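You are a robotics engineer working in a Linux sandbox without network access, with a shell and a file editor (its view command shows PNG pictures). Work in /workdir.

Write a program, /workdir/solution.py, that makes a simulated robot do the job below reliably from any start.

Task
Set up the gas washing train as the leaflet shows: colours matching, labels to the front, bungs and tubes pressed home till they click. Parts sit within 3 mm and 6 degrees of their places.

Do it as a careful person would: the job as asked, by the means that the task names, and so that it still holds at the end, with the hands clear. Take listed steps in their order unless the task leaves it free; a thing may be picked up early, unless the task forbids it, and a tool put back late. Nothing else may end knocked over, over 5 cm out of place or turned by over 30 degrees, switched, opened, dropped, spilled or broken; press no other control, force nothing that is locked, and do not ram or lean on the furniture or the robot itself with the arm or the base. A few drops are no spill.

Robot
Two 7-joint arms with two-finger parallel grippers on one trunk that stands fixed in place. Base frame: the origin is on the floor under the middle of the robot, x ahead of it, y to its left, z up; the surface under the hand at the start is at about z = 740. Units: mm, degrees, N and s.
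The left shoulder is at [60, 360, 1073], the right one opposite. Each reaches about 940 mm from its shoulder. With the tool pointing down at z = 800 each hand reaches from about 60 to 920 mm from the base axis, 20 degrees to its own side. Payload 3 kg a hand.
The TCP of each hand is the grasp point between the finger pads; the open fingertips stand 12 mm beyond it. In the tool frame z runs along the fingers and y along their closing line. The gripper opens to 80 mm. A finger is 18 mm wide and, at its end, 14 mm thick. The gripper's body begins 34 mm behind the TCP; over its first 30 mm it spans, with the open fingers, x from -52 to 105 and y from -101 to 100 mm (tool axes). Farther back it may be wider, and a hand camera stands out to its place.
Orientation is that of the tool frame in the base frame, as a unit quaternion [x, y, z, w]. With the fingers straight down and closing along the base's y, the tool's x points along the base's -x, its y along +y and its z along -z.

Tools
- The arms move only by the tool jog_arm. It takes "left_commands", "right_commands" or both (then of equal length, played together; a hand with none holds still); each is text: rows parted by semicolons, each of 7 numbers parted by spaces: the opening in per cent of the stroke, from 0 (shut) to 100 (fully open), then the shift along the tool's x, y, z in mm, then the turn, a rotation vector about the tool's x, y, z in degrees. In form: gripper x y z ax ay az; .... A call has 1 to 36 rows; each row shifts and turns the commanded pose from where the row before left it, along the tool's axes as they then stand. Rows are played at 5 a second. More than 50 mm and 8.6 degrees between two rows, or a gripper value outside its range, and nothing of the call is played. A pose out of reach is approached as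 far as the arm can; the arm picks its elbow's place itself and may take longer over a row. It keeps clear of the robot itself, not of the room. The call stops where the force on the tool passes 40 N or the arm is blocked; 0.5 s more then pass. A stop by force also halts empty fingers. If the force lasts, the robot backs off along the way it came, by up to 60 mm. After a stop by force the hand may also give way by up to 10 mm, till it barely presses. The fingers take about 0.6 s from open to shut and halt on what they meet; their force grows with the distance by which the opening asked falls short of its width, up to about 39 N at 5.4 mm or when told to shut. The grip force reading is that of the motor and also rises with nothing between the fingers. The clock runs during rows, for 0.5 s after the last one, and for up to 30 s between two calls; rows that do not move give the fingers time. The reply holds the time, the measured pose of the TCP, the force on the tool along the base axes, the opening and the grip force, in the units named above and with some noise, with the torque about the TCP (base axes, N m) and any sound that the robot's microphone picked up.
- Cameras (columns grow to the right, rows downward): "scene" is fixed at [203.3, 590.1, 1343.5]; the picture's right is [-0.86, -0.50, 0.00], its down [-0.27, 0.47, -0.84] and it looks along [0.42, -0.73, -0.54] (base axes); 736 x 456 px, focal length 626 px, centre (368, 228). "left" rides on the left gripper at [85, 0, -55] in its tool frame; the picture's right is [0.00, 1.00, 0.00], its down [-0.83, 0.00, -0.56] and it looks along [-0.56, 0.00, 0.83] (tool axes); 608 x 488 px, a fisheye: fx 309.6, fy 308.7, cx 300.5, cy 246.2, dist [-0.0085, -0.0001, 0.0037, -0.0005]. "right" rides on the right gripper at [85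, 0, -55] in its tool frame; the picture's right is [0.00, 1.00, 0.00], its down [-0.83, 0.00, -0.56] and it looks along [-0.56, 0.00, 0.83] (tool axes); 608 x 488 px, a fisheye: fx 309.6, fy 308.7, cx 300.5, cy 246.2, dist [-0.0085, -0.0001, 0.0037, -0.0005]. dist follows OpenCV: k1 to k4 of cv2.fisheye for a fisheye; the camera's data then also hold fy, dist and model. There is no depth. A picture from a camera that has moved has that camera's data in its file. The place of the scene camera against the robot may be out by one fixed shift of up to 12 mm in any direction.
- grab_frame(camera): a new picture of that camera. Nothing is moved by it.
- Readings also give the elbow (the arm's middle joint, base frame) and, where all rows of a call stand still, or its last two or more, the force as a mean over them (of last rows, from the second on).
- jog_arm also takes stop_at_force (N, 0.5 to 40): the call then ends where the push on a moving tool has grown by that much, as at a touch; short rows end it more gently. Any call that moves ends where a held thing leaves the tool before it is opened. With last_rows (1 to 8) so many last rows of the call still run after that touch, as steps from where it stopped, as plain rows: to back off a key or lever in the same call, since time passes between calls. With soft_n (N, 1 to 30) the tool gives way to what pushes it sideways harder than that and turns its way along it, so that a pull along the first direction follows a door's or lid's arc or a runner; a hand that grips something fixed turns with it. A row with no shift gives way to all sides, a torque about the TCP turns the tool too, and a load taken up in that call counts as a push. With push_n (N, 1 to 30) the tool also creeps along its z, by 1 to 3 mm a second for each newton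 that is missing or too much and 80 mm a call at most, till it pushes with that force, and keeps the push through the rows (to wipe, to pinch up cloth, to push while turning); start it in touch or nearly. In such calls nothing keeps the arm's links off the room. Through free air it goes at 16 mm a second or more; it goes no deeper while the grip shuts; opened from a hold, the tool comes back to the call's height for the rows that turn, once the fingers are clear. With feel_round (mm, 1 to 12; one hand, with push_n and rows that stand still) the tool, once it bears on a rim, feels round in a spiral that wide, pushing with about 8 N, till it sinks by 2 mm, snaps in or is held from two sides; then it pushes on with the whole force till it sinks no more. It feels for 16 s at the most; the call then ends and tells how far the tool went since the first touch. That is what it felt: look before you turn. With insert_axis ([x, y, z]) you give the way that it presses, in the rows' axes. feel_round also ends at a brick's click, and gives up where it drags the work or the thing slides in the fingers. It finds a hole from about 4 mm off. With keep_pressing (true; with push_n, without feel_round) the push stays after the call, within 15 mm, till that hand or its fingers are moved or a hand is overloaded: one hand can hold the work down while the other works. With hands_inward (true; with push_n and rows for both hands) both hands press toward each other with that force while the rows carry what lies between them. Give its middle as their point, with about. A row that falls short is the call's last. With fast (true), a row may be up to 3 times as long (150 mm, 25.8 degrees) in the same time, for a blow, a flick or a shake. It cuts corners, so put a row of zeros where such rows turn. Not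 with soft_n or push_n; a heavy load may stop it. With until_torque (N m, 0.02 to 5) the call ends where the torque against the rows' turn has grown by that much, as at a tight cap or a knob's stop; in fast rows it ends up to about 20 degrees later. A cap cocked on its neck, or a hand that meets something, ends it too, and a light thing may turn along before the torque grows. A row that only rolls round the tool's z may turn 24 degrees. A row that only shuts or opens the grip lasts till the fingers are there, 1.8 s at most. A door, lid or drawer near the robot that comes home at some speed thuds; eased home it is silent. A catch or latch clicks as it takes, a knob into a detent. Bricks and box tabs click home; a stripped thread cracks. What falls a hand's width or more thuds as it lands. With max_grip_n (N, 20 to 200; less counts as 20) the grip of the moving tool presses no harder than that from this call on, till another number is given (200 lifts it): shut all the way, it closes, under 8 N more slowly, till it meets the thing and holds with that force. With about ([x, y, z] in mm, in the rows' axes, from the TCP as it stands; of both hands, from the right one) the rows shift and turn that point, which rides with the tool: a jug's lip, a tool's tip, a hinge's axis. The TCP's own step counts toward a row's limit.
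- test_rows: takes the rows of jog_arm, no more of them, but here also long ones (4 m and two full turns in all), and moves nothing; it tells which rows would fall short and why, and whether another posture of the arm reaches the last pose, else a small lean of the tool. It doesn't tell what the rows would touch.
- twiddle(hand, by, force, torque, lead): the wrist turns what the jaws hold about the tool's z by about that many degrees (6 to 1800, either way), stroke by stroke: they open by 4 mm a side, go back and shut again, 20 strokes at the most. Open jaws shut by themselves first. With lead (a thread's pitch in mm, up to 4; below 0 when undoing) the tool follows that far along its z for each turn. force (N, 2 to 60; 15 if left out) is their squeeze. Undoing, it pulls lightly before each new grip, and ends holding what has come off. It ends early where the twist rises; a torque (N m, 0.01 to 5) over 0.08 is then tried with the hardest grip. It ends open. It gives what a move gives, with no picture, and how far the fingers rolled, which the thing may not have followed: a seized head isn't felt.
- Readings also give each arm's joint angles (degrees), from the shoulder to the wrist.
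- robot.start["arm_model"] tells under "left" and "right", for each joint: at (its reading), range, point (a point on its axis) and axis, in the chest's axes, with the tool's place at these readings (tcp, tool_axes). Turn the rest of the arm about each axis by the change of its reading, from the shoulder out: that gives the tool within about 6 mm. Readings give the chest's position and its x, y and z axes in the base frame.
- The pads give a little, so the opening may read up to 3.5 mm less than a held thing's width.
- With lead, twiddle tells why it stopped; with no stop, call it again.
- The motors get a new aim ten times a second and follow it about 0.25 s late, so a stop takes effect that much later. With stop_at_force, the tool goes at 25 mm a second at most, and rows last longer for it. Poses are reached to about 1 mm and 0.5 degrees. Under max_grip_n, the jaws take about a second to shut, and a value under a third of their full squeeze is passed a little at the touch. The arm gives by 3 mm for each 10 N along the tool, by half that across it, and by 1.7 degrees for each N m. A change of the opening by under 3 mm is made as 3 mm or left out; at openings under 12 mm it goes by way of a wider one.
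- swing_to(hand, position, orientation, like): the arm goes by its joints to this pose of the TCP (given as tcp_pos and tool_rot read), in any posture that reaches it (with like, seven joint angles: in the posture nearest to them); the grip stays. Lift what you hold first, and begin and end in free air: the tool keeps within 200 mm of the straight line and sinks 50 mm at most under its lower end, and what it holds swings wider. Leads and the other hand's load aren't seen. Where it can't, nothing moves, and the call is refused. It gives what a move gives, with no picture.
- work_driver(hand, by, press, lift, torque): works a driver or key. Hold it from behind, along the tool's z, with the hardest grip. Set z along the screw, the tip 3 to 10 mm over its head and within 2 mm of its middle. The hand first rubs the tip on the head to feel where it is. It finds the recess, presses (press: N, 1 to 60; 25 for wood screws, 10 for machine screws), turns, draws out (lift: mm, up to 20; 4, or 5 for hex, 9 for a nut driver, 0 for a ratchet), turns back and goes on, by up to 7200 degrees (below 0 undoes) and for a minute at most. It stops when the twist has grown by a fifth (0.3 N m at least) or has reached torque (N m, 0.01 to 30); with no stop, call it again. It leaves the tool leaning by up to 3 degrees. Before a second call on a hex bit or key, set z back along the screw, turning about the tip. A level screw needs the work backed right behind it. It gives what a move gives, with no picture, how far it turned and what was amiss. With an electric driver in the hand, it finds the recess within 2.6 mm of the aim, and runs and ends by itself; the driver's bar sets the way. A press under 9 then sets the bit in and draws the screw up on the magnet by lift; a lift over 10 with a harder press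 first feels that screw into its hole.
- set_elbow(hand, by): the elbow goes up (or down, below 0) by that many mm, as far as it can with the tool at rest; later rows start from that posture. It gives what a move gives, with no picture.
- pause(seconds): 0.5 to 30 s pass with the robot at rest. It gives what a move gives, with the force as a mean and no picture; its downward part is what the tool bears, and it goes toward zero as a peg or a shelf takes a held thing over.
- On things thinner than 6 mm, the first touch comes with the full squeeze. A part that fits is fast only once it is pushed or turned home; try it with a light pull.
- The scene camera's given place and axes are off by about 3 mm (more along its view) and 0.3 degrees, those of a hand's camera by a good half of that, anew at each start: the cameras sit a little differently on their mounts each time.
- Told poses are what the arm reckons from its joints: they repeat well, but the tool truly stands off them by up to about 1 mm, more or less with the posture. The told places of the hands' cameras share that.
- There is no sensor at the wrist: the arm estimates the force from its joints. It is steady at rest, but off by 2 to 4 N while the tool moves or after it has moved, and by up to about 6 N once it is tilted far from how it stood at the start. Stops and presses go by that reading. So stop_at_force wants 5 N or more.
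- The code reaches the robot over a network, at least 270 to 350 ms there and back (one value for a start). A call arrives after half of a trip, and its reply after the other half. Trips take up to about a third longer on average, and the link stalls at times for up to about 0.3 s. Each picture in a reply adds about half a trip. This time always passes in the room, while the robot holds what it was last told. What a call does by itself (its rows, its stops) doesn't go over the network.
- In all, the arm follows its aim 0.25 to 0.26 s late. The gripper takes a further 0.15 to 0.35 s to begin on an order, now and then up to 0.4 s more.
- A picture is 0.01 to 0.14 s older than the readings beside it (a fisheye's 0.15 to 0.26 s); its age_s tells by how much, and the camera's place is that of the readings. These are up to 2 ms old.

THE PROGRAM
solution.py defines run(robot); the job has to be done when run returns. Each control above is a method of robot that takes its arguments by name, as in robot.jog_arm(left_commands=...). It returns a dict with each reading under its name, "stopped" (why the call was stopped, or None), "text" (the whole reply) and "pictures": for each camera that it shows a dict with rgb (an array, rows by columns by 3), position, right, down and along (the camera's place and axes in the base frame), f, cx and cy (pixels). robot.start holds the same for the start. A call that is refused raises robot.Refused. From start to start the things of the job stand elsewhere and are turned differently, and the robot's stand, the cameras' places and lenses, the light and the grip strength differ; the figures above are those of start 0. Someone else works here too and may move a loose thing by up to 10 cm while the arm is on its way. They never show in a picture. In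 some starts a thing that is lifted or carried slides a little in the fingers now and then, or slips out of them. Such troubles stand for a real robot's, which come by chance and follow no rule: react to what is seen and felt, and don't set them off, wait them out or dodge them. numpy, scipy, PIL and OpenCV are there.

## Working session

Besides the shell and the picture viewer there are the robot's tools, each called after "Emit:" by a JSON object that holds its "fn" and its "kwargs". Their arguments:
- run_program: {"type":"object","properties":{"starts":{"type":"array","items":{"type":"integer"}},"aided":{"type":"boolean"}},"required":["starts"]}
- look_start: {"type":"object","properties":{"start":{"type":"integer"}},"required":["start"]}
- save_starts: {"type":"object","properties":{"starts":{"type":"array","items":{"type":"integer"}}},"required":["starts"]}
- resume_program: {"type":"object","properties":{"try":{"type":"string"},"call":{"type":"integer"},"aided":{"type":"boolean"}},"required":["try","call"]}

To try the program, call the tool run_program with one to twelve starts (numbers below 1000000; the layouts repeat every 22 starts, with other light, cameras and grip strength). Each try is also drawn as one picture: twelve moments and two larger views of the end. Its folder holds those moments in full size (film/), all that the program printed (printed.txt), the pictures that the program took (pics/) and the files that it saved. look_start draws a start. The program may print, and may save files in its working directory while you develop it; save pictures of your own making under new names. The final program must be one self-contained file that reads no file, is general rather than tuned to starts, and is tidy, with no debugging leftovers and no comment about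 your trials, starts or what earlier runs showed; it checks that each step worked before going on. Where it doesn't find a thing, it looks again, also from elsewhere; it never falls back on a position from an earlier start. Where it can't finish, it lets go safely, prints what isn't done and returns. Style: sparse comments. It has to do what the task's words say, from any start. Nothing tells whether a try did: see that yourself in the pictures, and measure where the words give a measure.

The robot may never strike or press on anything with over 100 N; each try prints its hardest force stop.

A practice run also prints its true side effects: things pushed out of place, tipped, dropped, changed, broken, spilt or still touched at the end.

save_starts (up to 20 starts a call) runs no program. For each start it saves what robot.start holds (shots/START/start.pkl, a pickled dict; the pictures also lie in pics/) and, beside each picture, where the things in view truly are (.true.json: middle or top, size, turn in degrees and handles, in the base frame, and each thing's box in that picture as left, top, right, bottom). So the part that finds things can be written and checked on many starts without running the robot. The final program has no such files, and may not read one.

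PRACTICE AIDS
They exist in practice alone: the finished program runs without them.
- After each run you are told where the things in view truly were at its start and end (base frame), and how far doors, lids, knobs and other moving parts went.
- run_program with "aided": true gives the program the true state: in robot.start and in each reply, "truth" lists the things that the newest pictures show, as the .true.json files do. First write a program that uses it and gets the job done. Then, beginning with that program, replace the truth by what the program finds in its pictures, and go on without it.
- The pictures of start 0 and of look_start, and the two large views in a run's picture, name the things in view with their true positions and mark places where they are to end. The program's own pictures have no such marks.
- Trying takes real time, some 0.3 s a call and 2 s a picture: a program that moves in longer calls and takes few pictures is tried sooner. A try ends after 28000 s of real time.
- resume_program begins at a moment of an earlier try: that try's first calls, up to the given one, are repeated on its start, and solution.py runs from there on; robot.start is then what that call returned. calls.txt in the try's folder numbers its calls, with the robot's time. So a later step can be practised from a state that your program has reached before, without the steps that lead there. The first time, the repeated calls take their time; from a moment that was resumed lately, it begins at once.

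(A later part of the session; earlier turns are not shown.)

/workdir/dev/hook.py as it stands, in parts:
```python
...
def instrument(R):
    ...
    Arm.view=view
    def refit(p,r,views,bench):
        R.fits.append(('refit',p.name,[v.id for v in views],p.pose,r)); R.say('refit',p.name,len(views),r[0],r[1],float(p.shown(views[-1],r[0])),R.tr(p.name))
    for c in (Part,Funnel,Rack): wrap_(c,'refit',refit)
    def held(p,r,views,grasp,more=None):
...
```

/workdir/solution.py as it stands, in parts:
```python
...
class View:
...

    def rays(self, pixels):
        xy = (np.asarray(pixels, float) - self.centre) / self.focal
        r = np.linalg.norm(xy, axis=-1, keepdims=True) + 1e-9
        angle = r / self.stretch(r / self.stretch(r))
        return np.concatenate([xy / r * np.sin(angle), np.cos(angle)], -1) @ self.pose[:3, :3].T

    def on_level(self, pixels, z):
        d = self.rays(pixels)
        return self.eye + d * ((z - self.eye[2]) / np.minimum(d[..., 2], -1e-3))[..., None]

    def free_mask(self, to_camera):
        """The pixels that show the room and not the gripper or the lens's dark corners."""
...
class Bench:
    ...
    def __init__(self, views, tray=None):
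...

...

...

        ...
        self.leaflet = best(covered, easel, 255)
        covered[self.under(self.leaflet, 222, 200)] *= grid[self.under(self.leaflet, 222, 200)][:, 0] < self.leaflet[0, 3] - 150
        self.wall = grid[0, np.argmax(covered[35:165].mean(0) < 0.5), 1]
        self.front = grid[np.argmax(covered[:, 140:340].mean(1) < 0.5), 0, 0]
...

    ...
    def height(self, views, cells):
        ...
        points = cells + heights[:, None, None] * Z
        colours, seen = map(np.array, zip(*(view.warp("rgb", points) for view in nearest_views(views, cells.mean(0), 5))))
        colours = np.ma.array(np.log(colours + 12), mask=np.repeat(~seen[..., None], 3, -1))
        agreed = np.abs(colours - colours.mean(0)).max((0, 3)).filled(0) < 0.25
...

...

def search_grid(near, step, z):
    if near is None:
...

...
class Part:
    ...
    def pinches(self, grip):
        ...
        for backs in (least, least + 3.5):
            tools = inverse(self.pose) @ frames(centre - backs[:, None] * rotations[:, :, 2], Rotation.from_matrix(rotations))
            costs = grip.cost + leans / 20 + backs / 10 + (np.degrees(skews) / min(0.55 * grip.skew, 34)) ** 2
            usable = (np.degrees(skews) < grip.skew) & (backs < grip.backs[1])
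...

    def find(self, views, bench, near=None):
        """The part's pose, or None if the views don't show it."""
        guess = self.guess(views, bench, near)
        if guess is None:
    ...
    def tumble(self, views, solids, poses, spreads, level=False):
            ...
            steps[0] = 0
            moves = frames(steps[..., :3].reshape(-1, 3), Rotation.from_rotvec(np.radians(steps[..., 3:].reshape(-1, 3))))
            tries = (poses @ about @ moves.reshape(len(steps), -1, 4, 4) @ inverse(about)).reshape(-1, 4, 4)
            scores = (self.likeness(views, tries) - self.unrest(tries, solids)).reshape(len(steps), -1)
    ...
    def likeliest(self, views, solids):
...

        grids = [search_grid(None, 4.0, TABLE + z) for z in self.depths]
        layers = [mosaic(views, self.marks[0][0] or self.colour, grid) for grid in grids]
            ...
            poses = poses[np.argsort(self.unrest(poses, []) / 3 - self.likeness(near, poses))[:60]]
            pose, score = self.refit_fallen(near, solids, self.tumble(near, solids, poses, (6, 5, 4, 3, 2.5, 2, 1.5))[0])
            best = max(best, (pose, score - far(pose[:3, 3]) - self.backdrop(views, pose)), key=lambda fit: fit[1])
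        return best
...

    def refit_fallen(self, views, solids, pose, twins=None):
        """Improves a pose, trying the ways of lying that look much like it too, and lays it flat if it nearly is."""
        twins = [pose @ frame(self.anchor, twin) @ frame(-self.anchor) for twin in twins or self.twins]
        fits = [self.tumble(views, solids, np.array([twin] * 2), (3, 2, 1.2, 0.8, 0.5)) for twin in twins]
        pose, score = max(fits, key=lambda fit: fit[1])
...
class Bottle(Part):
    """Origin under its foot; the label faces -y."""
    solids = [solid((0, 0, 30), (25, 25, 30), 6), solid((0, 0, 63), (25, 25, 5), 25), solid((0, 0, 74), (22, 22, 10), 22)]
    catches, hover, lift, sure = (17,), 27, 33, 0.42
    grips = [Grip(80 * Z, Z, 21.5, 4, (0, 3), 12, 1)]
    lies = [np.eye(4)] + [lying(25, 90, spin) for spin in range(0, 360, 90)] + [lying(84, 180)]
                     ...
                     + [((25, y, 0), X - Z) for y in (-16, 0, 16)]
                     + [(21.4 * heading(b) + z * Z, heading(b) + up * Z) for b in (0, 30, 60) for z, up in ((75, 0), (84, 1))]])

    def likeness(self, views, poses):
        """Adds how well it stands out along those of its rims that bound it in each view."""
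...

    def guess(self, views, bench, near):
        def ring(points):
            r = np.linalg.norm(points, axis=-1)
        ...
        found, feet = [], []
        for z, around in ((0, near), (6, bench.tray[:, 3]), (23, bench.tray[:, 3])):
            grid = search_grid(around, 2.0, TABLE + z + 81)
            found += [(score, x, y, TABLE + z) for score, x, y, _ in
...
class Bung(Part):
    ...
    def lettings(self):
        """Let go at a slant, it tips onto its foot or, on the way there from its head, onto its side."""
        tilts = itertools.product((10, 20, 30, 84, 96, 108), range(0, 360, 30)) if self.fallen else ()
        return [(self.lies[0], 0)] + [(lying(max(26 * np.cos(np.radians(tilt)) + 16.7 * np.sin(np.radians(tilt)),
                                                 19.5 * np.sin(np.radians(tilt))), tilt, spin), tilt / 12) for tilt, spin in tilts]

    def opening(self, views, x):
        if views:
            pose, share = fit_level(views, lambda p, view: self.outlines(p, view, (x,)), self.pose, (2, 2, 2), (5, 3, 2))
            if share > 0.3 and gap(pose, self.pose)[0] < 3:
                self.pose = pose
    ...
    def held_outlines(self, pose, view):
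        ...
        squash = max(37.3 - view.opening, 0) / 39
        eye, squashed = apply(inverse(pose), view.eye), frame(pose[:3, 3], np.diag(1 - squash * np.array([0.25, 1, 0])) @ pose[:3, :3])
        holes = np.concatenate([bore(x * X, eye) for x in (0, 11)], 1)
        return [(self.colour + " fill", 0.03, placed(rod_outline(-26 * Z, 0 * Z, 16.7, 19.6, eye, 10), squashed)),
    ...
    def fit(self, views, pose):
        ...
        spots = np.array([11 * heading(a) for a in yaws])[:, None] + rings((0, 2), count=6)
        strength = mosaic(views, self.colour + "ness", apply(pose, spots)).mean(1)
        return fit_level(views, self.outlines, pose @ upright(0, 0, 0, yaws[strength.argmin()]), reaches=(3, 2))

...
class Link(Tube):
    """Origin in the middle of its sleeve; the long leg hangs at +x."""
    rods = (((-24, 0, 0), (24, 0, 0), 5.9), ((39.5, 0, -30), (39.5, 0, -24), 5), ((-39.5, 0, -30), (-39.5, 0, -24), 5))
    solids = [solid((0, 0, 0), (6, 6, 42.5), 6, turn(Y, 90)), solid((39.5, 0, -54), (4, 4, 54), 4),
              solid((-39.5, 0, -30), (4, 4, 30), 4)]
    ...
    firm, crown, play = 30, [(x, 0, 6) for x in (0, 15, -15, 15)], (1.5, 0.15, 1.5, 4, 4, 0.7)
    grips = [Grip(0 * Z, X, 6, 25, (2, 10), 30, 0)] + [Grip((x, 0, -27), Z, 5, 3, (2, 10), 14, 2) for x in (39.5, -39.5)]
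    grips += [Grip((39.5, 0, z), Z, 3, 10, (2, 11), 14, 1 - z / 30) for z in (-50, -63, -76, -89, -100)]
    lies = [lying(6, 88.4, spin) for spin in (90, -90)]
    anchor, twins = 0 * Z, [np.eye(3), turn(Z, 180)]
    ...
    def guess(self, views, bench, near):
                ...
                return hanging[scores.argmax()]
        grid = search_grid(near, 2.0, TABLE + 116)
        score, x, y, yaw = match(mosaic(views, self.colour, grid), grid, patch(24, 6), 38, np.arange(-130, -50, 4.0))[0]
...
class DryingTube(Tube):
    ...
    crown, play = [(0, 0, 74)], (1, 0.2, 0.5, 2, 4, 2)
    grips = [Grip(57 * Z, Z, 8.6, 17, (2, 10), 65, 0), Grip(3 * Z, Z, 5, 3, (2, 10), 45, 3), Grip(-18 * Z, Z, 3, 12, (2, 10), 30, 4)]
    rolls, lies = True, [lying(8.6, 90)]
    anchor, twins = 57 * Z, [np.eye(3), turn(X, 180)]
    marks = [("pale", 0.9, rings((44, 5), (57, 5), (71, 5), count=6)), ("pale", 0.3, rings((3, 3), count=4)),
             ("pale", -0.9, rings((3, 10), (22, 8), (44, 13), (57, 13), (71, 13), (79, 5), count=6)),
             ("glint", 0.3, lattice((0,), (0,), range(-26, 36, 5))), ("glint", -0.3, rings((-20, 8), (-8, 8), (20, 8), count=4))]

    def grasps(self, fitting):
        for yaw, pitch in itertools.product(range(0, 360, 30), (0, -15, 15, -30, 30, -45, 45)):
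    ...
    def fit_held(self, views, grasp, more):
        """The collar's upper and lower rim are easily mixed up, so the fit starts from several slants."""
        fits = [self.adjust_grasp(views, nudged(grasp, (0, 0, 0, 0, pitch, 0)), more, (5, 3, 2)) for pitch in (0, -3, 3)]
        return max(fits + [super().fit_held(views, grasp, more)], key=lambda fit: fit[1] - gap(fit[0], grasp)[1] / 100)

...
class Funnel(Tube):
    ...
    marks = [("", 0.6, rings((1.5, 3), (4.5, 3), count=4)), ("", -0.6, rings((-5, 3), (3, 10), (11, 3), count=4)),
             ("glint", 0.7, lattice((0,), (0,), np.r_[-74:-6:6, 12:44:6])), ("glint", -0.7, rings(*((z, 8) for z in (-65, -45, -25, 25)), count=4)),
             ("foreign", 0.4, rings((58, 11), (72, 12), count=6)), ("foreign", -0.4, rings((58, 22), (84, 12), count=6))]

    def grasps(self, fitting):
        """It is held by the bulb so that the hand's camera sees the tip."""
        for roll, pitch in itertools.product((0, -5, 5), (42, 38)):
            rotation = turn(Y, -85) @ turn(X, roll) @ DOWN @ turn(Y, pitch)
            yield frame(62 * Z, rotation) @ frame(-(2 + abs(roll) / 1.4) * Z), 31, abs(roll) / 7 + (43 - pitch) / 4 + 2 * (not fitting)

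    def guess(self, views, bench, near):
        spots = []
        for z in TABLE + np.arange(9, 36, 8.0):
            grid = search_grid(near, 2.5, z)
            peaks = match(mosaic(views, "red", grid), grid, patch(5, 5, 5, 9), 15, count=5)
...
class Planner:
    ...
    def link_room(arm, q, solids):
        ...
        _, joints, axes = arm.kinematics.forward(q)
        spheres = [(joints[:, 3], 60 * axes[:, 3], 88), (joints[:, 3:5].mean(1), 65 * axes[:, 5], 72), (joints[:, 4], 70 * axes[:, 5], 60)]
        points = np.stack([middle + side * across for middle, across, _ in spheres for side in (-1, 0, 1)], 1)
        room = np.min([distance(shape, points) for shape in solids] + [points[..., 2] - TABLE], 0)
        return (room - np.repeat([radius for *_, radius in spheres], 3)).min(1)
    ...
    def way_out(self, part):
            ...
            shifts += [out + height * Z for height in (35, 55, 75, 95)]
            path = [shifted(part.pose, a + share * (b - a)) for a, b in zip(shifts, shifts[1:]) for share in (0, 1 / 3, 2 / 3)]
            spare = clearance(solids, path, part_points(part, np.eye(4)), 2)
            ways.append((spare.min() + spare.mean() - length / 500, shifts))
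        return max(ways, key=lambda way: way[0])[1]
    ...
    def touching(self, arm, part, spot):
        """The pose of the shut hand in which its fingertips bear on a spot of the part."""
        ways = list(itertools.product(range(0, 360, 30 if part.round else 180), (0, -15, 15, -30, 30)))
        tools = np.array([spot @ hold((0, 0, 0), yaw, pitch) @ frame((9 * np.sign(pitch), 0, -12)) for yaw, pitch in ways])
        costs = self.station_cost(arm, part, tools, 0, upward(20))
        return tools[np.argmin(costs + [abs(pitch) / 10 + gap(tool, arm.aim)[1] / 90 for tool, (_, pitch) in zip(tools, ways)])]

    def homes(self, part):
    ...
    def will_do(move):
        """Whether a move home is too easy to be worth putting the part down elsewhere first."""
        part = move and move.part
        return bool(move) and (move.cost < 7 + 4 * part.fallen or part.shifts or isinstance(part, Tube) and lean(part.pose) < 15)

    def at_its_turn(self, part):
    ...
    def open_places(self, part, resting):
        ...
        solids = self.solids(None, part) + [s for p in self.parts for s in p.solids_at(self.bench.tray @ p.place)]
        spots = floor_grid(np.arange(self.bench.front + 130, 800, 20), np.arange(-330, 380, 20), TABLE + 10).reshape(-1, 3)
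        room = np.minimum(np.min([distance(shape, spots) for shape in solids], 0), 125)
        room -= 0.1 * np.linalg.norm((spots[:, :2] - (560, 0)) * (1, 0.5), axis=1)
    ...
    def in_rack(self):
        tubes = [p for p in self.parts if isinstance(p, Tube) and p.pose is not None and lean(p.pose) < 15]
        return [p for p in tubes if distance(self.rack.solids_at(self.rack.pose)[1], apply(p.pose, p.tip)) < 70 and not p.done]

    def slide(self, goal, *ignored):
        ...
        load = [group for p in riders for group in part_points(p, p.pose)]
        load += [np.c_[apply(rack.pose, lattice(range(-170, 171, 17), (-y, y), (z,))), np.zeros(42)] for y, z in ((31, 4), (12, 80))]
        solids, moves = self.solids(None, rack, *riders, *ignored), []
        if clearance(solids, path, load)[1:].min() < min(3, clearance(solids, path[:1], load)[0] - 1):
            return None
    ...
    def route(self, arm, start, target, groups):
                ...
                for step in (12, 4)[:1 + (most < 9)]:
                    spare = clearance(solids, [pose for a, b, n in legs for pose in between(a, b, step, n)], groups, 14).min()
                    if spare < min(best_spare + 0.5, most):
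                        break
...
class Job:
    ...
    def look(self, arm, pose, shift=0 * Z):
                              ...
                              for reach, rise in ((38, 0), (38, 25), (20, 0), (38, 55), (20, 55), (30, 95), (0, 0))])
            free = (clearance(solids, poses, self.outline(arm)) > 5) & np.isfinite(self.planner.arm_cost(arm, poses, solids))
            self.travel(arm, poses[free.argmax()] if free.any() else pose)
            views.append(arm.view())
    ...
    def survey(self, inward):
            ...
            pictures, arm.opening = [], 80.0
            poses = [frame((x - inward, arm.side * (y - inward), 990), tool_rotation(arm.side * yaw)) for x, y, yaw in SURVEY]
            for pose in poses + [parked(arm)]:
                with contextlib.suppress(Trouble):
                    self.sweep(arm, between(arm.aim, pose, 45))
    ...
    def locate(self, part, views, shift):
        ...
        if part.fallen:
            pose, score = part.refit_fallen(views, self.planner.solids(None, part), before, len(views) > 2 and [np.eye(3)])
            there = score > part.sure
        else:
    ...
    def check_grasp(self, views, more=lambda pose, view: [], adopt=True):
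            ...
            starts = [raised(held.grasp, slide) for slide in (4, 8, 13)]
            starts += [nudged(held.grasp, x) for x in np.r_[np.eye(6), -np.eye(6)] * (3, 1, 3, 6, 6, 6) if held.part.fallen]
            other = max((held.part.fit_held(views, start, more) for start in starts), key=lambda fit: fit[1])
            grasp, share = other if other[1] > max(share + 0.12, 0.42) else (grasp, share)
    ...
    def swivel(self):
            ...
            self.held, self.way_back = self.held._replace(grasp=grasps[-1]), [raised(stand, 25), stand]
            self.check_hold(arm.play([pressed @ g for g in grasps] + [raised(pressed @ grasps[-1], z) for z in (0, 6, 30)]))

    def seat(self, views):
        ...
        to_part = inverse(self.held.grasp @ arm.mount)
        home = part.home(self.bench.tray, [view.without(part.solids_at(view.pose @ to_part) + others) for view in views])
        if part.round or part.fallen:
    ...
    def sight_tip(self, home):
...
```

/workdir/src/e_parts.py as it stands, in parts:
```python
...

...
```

```bash
cd /workdir && cat dev/ed.py && cp -r src dev/src_032 && PYTHONPATH=dev python3 - <<'EOF'
from ed import sub
# unused helpers
sub('b', '''    def rays(self, pixels):
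        xy = (np.asarray(pixels, float) - self.centre) / self.focal
        r = np.linalg.norm(xy, axis=-1, keepdims=True) + 1e-9
        angle = r / self.stretch(r / self.stretch(r))
        return np.concatenate([xy / r * np.sin(angle), np.cos(angle)], -1) @ self.pose[:3, :3].T

    def on_level(self, pixels, z):
        d = self.rays(pixels)
        return self.eye + d * ((z - self.eye[2]) / np.minimum(d[..., 2], -1e-3))[..., None]

''', '')
sub('d', '''        covered[self.under(self.leaflet, 222, 200)] *= grid[self.under(self.leaflet, 222, 200)][:, 0] < self.leaflet[0, 3] - 150
''', '''        covered[self.under(self.leaflet, 222, 200) & (grid[..., 0] >= self.leaflet[0, 3] - 150)] = 0
''')
sub('d', '''        colours, seen = map(np.array, zip(*(view.warp("rgb", points) for view in nearest_views(views, cells.mean(0), 5))))
''', '''        near = nearest_views(views, cells.mean(0), 5)
        colours, seen = map(np.array, zip(*(view.warp("rgb", points) for view in near)))
''')
sub('e', 'def search_grid(near, step, z):', 'def search_grid(step, z, near=None):')
sub('e', '''            tools = inverse(self.pose) @ frames(centre - backs[:, None] * rotations[:, :, 2], Rotation.from_matrix(rotations))
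''', '''            points = centre - backs[:, None] * rotations[:, :, 2]
            tools = inverse(self.pose) @ frames(points, Rotation.from_matrix(rotations))
''')
sub('e', '''    def find(self, views, bench, near=None):
        """The part's pose, or None if the views don't show it."""
        guess = self.guess(views, bench, near)''', '''    def find(self, views, bench):
        """The part's pose, or None if the views don't show it."""
        guess = self.guess(views, bench)''')
sub('e', '''            moves = frames(steps[..., :3].reshape(-1, 3), Rotation.from_rotvec(np.radians(steps[..., 3:].reshape(-1, 3))))
''', '''            shifts, spins = steps.reshape(-1, 2, 3).transpose(1, 0, 2)
            moves = frames(shifts, Rotation.from_rotvec(np.radians(spins)))
''')
sub('e', 'grids = [search_grid(None, 4.0, TABLE + z) for z in self.depths]', 'grids = [search_grid(4.0, TABLE + z) for z in self.depths]')
sub('e', '''            pose, score = self.refit_fallen(near, solids, self.tumble(near, solids, poses, (6, 5, 4, 3, 2.5, 2, 1.5))[0])
''', '''            pose, _ = self.tumble(near, solids, poses, (6, 5, 4, 3, 2.5, 2, 1.5))
            pose, score = self.refit_fallen(near, solids, pose)
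''')
sub('e', '''    solids = [solid((0, 0, 30), (25, 25, 30), 6), solid((0, 0, 63), (25, 25, 5), 25), solid((0, 0, 74), (22, 22, 10), 22)]
''', '''    solids = [solid((0, 0, 30), (25, 25, 30), 6), solid((0, 0, 63), (25, 25, 5), 25),
              solid((0, 0, 74), (22, 22, 10), 22)]
''')
sub('e', '''                     + [(21.4 * heading(b) + z * Z, heading(b) + up * Z) for b in (0, 30, 60) for z, up in ((75, 0), (84, 1))]])
''', '''                     + [(21.4 * heading(b) + z * Z, heading(b) + up * Z)
                        for b in (0, 30, 60) for z, up in ((75, 0), (84, 1))]])
''')
sub('e', '''    def guess(self, views, bench, near):
        def ring(points):''', '''    def guess(self, views, bench):
        def ring(points):''')
sub('e', '''        for z, around in ((0, near), (6, bench.tray[:, 3]), (23, bench.tray[:, 3])):
            grid = search_grid(around, 2.0, TABLE + z + 81)''', '''        for z, near in ((0, None), (6, bench.tray[:, 3]), (23, bench.tray[:, 3])):
            grid = search_grid(2.0, TABLE + z + 81, near)''')
sub('e', '''        tilts = itertools.product((10, 20, 30, 84, 96, 108), range(0, 360, 30)) if self.fallen else ()
        return [(self.lies[0], 0)] + [(lying(max(26 * np.cos(np.radians(tilt)) + 16.7 * np.sin(np.radians(tilt)),
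                                                 19.5 * np.sin(np.radians(tilt))), tilt, spin), tilt / 12) for tilt, spin in tilts]
''', '''        def height(tilt):
            return max(heading(tilt) @ (26, 16.7, 0), 19.5 * heading(tilt)[1])

        tilts = itertools.product((10, 20, 30, 84, 96, 108), range(0, 360, 30)) if self.fallen else ()
        return [(self.lies[0], 0)] + [(lying(height(tilt), tilt, spin), tilt / 12) for tilt, spin in tilts]
''')
sub('e', '''            pose, share = fit_level(views, lambda p, view: self.outlines(p, view, (x,)), self.pose, (2, 2, 2), (5, 3, 2))
''', '''            pose, share = fit_level(views, functools.partial(self.outlines, holes=(x,)), self.pose, (2, 2, 2), (5, 3, 2))
''')
sub('e', '''    def guess(self, views, bench, near):
        grid = search_grid(near, 3.0, TABLE + 26)''', '''    def guess(self, views, bench):
        grid = search_grid(3.0, TABLE + 26)''')
sub('e', '''        eye, squashed = apply(inverse(pose), view.eye), frame(pose[:3, 3], np.diag(1 - squash * np.array([0.25, 1, 0])) @ pose[:3, :3])
''', '''        squashed = frame(pose[:3, 3], np.diag(1 - squash * np.array([0.25, 1, 0])) @ pose[:3, :3])
        eye = apply(inverse(pose), view.eye)
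''')
sub('e', '''        strength = mosaic(views, self.colour + "ness", apply(pose, spots)).mean(1)
        return fit_level(views, self.outlines, pose @ upright(0, 0, 0, yaws[strength.argmin()]), reaches=(3, 2))''',
'''        hole = yaws[mosaic(views, self.colour + "ness", apply(pose, spots)).mean(1).argmin()]
        return fit_level(views, self.outlines, pose @ upright(0, 0, 0, hole), reaches=(3, 2))''')
sub('e', '''    rods = (((-24, 0, 0), (24, 0, 0), 5.9), ((39.5, 0, -30), (39.5, 0, -24), 5), ((-39.5, 0, -30), (-39.5, 0, -24), 5))
''', '''    rods = [((-24, 0, 0), (24, 0, 0), 5.9)] + [((x, 0, -30), (x, 0, -24), 5) for x in (39.5, -39.5)]
''')
sub('e', '''    grips = [Grip(0 * Z, X, 6, 25, (2, 10), 30, 0)] + [Grip((x, 0, -27), Z, 5, 3, (2, 10), 14, 2) for x in (39.5, -39.5)]
''', '''    grips = [Grip(0 * Z, X, 6, 25, (2, 10), 30, 0)]
    grips += [Grip((x, 0, -27), Z, 5, 3, (2, 10), 14, 2) for x in (39.5, -39.5)]
''')
sub('e', '''    def guess(self, views, bench, near):
        if all(seat.done''', '''    def guess(self, views, bench):
        if all(seat.done''')
sub('e', 'grid = search_grid(near, 2.0, TABLE + 116)', 'grid = search_grid(2.0, TABLE + 116)')
sub('e', '''    grips = [Grip(57 * Z, Z, 8.6, 17, (2, 10), 65, 0), Grip(3 * Z, Z, 5, 3, (2, 10), 45, 3), Grip(-18 * Z, Z, 3, 12, (2, 10), 30, 4)]
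''', '''    grips = [Grip(57 * Z, Z, 8.6, 17, (2, 10), 65, 0), Grip(3 * Z, Z, 5, 3, (2, 10), 45, 3),
             Grip(-18 * Z, Z, 3, 12, (2, 10), 30, 4)]
''')
sub('e', '''             ("glint", 0.3, lattice((0,), (0,), range(-26, 36, 5))), ("glint", -0.3, rings((-20, 8), (-8, 8), (20, 8), count=4))]
''', '''             ("glint", 0.3, lattice((0,), (0,), range(-26, 36, 5))),
             ("glint", -0.3, rings((-20, 8), (-8, 8), (20, 8), count=4))]
''')
sub('e', '''    def guess(self, views, bench, near):
        feet = apply''', '''    def guess(self, views, bench):
        feet = apply''')
sub('e', '''        fits = [self.adjust_grasp(views, nudged(grasp, (0, 0, 0, 0, pitch, 0)), more, (5, 3, 2)) for pitch in (0, -3, 3)]
''', '''        starts = [nudged(grasp, (0, 0, 0, 0, pitch, 0)) for pitch in (0, -3, 3)]
        fits = [self.adjust_grasp(views, start, more, (5, 3, 2)) for start in starts]
''')
sub('e', '''             ("glint", 0.7, lattice((0,), (0,), np.r_[-74:-6:6, 12:44:6])), ("glint", -0.7, rings(*((z, 8) for z in (-65, -45, -25, 25)), count=4)),
             ("foreign", 0.4, rings((58, 11), (72, 12), count=6)), ("foreign", -0.4, rings((58, 22), (84, 12), count=6))]
''', '''             ("glint", 0.7, lattice((0,), (0,), np.r_[-74:-6:6, 12:44:6])),
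             ("glint", -0.7, rings((-65, 8), (-45, 8), (-25, 8), (25, 8), count=4)),
             ("foreign", 0.4, rings((58, 11), (72, 12), count=6)),
             ("foreign", -0.4, rings((58, 22), (84, 12), count=6))]
''')
sub('e', '''            yield frame(62 * Z, rotation) @ frame(-(2 + abs(roll) / 1.4) * Z), 31, abs(roll) / 7 + (43 - pitch) / 4 + 2 * (not fitting)

    def guess(self, views, bench, near):
        spots = []
        for z in TABLE + np.arange(9, 36, 8.0):
            grid = search_grid(near, 2.5, z)''', '''            cost = abs(roll) / 7 + (43 - pitch) / 4 + 2 * (not fitting)
            yield frame(62 * Z, rotation) @ frame(-(2 + abs(roll) / 1.4) * Z), 31, cost

    def guess(self, views, bench, near=None):
        spots = []
        for z in TABLE + np.arange(9, 36, 8.0):
            grid = search_grid(2.5, z, near)''')
sub('f', '''        spheres = [(joints[:, 3], 60 * axes[:, 3], 88), (joints[:, 3:5].mean(1), 65 * axes[:, 5], 72), (joints[:, 4], 70 * axes[:, 5], 60)]
''', '''        spheres = [(joints[:, 3], 60 * axes[:, 3], 88), (joints[:, 3:5].mean(1), 65 * axes[:, 5], 72),
                   (joints[:, 4], 70 * axes[:, 5], 60)]
''')
sub('f', '''            path = [shifted(part.pose, a + share * (b - a)) for a, b in zip(shifts, shifts[1:]) for share in (0, 1 / 3, 2 / 3)]
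''', '''            path = [shifted(part.pose, a + share * (b - a))
                    for a, b in zip(shifts, shifts[1:]) for share in (0, 1 / 3, 2 / 3)]
''')
sub('f', '''        ways = list(itertools.product(range(0, 360, 30 if part.round else 180), (0, -15, 15, -30, 30)))
        tools = np.array([spot @ hold((0, 0, 0), yaw, pitch) @ frame((9 * np.sign(pitch), 0, -12)) for yaw, pitch in ways])
        costs = self.station_cost(arm, part, tools, 0, upward(20))
        return tools[np.argmin(costs + [abs(pitch) / 10 + gap(tool, arm.aim)[1] / 90 for tool, (_, pitch) in zip(tools, ways)])]
''', '''        tools, costs = [], []
        for yaw, pitch in itertools.product(range(0, 360, 30 if part.round else 180), (0, -15, 15, -30, 30)):
            tools.append(spot @ hold((0, 0, 0), yaw, pitch) @ frame((9 * np.sign(pitch), 0, -12)))
            costs.append(abs(pitch) / 10 + gap(tools[-1], arm.aim)[1] / 90)
        return tools[np.argmin(costs + self.station_cost(arm, part, np.array(tools), 0, upward(20)))]
''')
sub('f', '''        part = move and move.part
        return bool(move) and (move.cost < 7 + 4 * part.fallen or part.shifts or isinstance(part, Tube) and lean(part.pose) < 15)
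''', '''        if move is None:
            return False
        part = move.part
        return move.cost < 7 + 4 * part.fallen or part.shifts or isinstance(part, Tube) and lean(part.pose) < 15
''')
sub('f', '''        spots = floor_grid(np.arange(self.bench.front + 130, 800, 20), np.arange(-330, 380, 20), TABLE + 10).reshape(-1, 3)
''', '''        xs, ys = np.arange(self.bench.front + 130, 800, 20), np.arange(-330, 380, 20)
        spots = floor_grid(xs, ys, TABLE + 10).reshape(-1, 3)
''')
sub('f', '''        tubes = [p for p in self.parts if isinstance(p, Tube) and p.pose is not None and lean(p.pose) < 15]
        return [p for p in tubes if distance(self.rack.solids_at(self.rack.pose)[1], apply(p.pose, p.tip)) < 70 and not p.done]
''', '''        tubes = [p for p in self.parts if isinstance(p, Tube) and not p.done and p.pose is not None]
        bar = self.rack.solids_at(self.rack.pose)[1]
        return [p for p in tubes if lean(p.pose) < 15 and distance(bar, apply(p.pose, p.tip)) < 70]
''')
sub('f', '''        load += [np.c_[apply(rack.pose, lattice(range(-170, 171, 17), (-y, y), (z,))), np.zeros(42)] for y, z in ((31, 4), (12, 80))]
''', '''        load += [np.c_[apply(rack.pose, lattice(range(-170, 171, 17), (-y, y), (z,))), np.zeros(42)]
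                 for y, z in ((31, 4), (12, 80))]
''')
sub('f', '''                    spare = clearance(solids, [pose for a, b, n in legs for pose in between(a, b, step, n)], groups, 14).min()
''', '''                    poses = [pose for a, b, n in legs for pose in between(a, b, step, n)]
                    spare = clearance(solids, poses, groups, 14).min()
''')
sub('g', '''            free = (clearance(solids, poses, self.outline(arm)) > 5) & np.isfinite(self.planner.arm_cost(arm, poses, solids))
''', '''            free = clearance(solids, poses, self.outline(arm)) > 5
            free &= np.isfinite(self.planner.arm_cost(arm, poses, solids))
''')
sub('g', '''            poses = [frame((x - inward, arm.side * (y - inward), 990), tool_rotation(arm.side * yaw)) for x, y, yaw in SURVEY]
''', '''            poses = [frame((x - inward, arm.side * (y - inward), 990), tool_rotation(arm.side * yaw))
                     for x, y, yaw in SURVEY]
''')
sub('g', '''            pose, score = part.refit_fallen(views, self.planner.solids(None, part), before, len(views) > 2 and [np.eye(3)])
''', '''            twins = [np.eye(3)] if len(views) > 2 else part.twins
            pose, score = part.refit_fallen(views, self.planner.solids(None, part), before, twins)
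''')
sub('e', '''    def refit_fallen(self, views, solids, pose, twins=None):''', '''    def refit_fallen(self, views, solids, pose, twins):''')
sub('e', '''for twin in twins or self.twins]''', '''for twin in twins]''')
sub('e', '''self.refit_fallen(near, solids, pose)''', '''self.refit_fallen(near, solids, pose, self.twins)''')
sub('g', '''            starts += [nudged(held.grasp, x) for x in np.r_[np.eye(6), -np.eye(6)] * (3, 1, 3, 6, 6, 6) if held.part.fallen]
''', '''            if held.part.fallen:
                starts += [nudged(held.grasp, x) for x in np.r_[np.eye(6), -np.eye(6)] * (3, 1, 3, 6, 6, 6)]
''')
sub('g', '''            self.check_hold(arm.play([pressed @ g for g in grasps] + [raised(pressed @ grasps[-1], z) for z in (0, 6, 30)]))
''', '''            path = [pressed @ g for g in grasps] + [raised(pressed @ grasps[-1], z) for z in (0, 6, 30)]
            self.check_hold(arm.play(path))
''')
sub('g', '''        home = part.home(self.bench.tray, [view.without(part.solids_at(view.pose @ to_part) + others) for view in views])
''', '''        views = [view.without(part.solids_at(view.pose @ to_part) + others) for view in views]
        home = part.home(self.bench.tray, views)
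''')
sub('g', '''        room = clearance(solids, poses, self.outline(arm), 4) - np.minimum(self.planner.arm_cost(arm, poses, solids), 30)
''', '''        room = clearance(solids, poses, self.outline(arm), 4)
        room -= np.minimum(self.planner.arm_cost(arm, poses, solids), 30)
''')
EOF
./build; awk 'length>120{print FILENAME":"FNR": "length}' src/*.py; python3 -m pyflakes solution.py 2>&1 | head; python3 - <<'EOF'
import ast,re,collections
src=open('/workdir/solution.py').read(); t=ast.parse(src)
names=collections.Counter(re.findall(r'[A-Za-z_]\w*',src))
for n in ast.walk(t):
    if isinstance(n,(ast.FunctionDef,ast.ClassDef)) and names[n.name]<2: print('unused',n.name)
    if isinstance(n,ast.FunctionDef):
        body=set(x.id for b in n.body for x in ast.walk(b) if isinstance(x,ast.Name))
        for a in n.args.args:
            if a.arg not in body and a.arg!='self': print('unused arg',n.name,n.lineno,a.arg)
    if isinstance(n,ast.Assign):
        for x in ast.walk(n):
            if isinstance(x,ast.Name) and isinstance(x.ctx,ast.Store) and names[x.id]<2: print('unused var',x.id,n.lineno)
            if isinstance(x,ast.Attribute) and isinstance(x.ctx,ast.Store) and names[x.attr]<2: print('unused attr',x.attr,n.lineno)
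for k in re.findall(r'"([a-z]+(?: [a-z]+)?)":',src): print(k, src.count('"'+k+'"'),end='; ')
EOF
```

```text
def sub(f,a,b):
    f=f if '/' in f else [x for x in __import__('glob').glob('/workdir/src/*.py') if x.split('/')[-1].startswith(f)][0]
    s=open(f).read(); assert s.count(a)==1,(f,a,s.count(a)); open(f,'w').write(s.replace(a,b))
2304 solution.py
src/e_parts.py:412: 121
python3.13: No module named pyflakes
unused arg tray_outlines 659 view
unused arg rack_outlines 664 view
unused run
unused arg swivelled 838 share
unused arg refit 856 bench
unused arg opening 1075 x
unused arg guess 1167 bench
unused arg refit 1262 bench
unused arg grasps 1287 fitting
unused arg guess 1342 bench
unused arg grasps 1408 fitting
unused arg refit 1415 bench
unused arg outlines 1068 view
redness 1; blueness 1; yellowness 1; warmth 2; red fill 1; blue fill 1; yellow fill 1; white fill 1; red tint 1; blue tint 1; yellow tint 1; white tint 1; dark 4; glint 9; red 5; blue 3; yellow 3; wood 5; pale 5; 
```

```bash
cd /workdir && PYTHONPATH=dev python3 - <<'EOF'
from ed import sub
import re
s=open('src/e_parts.py').read(); s=s.replace('def refit(self, views, bench):','def refit(self, views):'); open('src/e_parts.py','w').write(s)
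sub('g','part.refit(views, self.bench)','part.refit(views)')
sub('e','''    def guess(self, views, bench, near=None):
        spots = []''','''    def guess(self, views, bench):
        return self.by_collar(views)

    def by_collar(self, views, near=None):
        spots = []''')
sub('e','self.guess(views, bench, self.pose[:3, 3])','self.by_collar(views, self.pose[:3, 3])')
sub('b',''', "yellow fill": (0, 0, -1), "white fill": (0, 0, 1)}''',''', "yellow fill": (0, 0, -1)}''')
sub('e','''            pose, share = fit_level(views, functools.partial(self.outlines, holes=(x,)), self.pose, (2, 2, 2), (5, 3, 2))
''','''            outlines = functools.partial(self.outlines, holes=(x,))
            pose, share = fit_level(views, outlines, self.pose, (2, 2, 2), (5, 3, 2))
''')
sub('/workdir/dev/hook.py','def refit(p,r,views,bench):','def refit(p,r,views):')
sub('/workdir/dev/hook.py','for c in (Part,Funnel,Rack): wrap_','for c in (Part,Funnel,Rack): wrap_')
EOF
./build; export OMP_NUM_THREADS=1 OPENBLAS_NUM_THREADS=1; python3 dev/t9.py 0 9 18 ; (timeout 500 python3 dev/t12.py 2 4 9 > /tmp/a.txt 2>&1 &); timeout 500 python3 dev/t12.py 14 21 7; cat /tmp/a.txt
```

```text
2308 solution.py
 0 front 300/290 clutter 5 minx 684 t9
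 9 | blue link tube [-0.6 -2.6 -1.6] front 336/340 clutter 3 minx 736 t7
18 | drying tube [-0.3  3.7  0.2] front 300/240 clutter 5 minx 632 t8
Bottle med [-0.31 -0.15  0.25] mad [0.48 1.24 1.87]
Bung med [-0.73  0.44 -1.44] mad [0.4  1.46 1.69]
Link med [-0.26  0.14  0.24] mad [1.48 0.69 1.14]
DryingTube med [-0.26  0.34  0.09] mad [0.44 2.89 0.19]
14 | R0.0 <bBo L5 -17/6>430,-110> L3.2 R3.2 L1.8 R1.7 L1.8 R2.5 R0.0 R3.0[-113/42>135/43] L0.0 t77
21 | R0.0 L3.2 L3.3 L1.5 R1.5 R1.7 L3.8 R0.5 <Fun R1 11/0 s0 w31>470,70> L0.6[-90/42>-180/43] L0.0 t72
 7 | R2.2 L3.2 L3.2 L1.9 R1.5 L1.9 R0.6 R0.0 R1.7[-84/42>150/43] L0.0 t59
 2 | <rBo R0 5/0>469,-10> L0.0 <Fun R1 48/0 s0 w31>489,70> L3.2 L3.8 L1.7 R1.5 R1.8 L4.7 R5.9 L0.8[-90/42>-150/43] L1.0 t57
 4 <Fun L3 136/16 s38 w35>450,330> | R0.0 L5.0 <yBo R4 138/0>430,150> R3.2 L1.5 R1.5 L1.8 R1.3 R0.0 L0.3[-30/42>150/43] L0.0 t73
 9 <Fun L2 -48/7 s37 w35>466,150> | R5.3 <bBo L4 13/0>546,10> R3.2 <yBo L4 8/0>506,-50> R3.2 L1.6 R1.5 R1.7 L3.7 R3.7 L0.6[-60/42>-150/43] L1.0 t67
```

```bash
cd /workdir && ./build dev/hook.py && pgrep -af "python3 dev" 
```

```text
2415 solution.py
```

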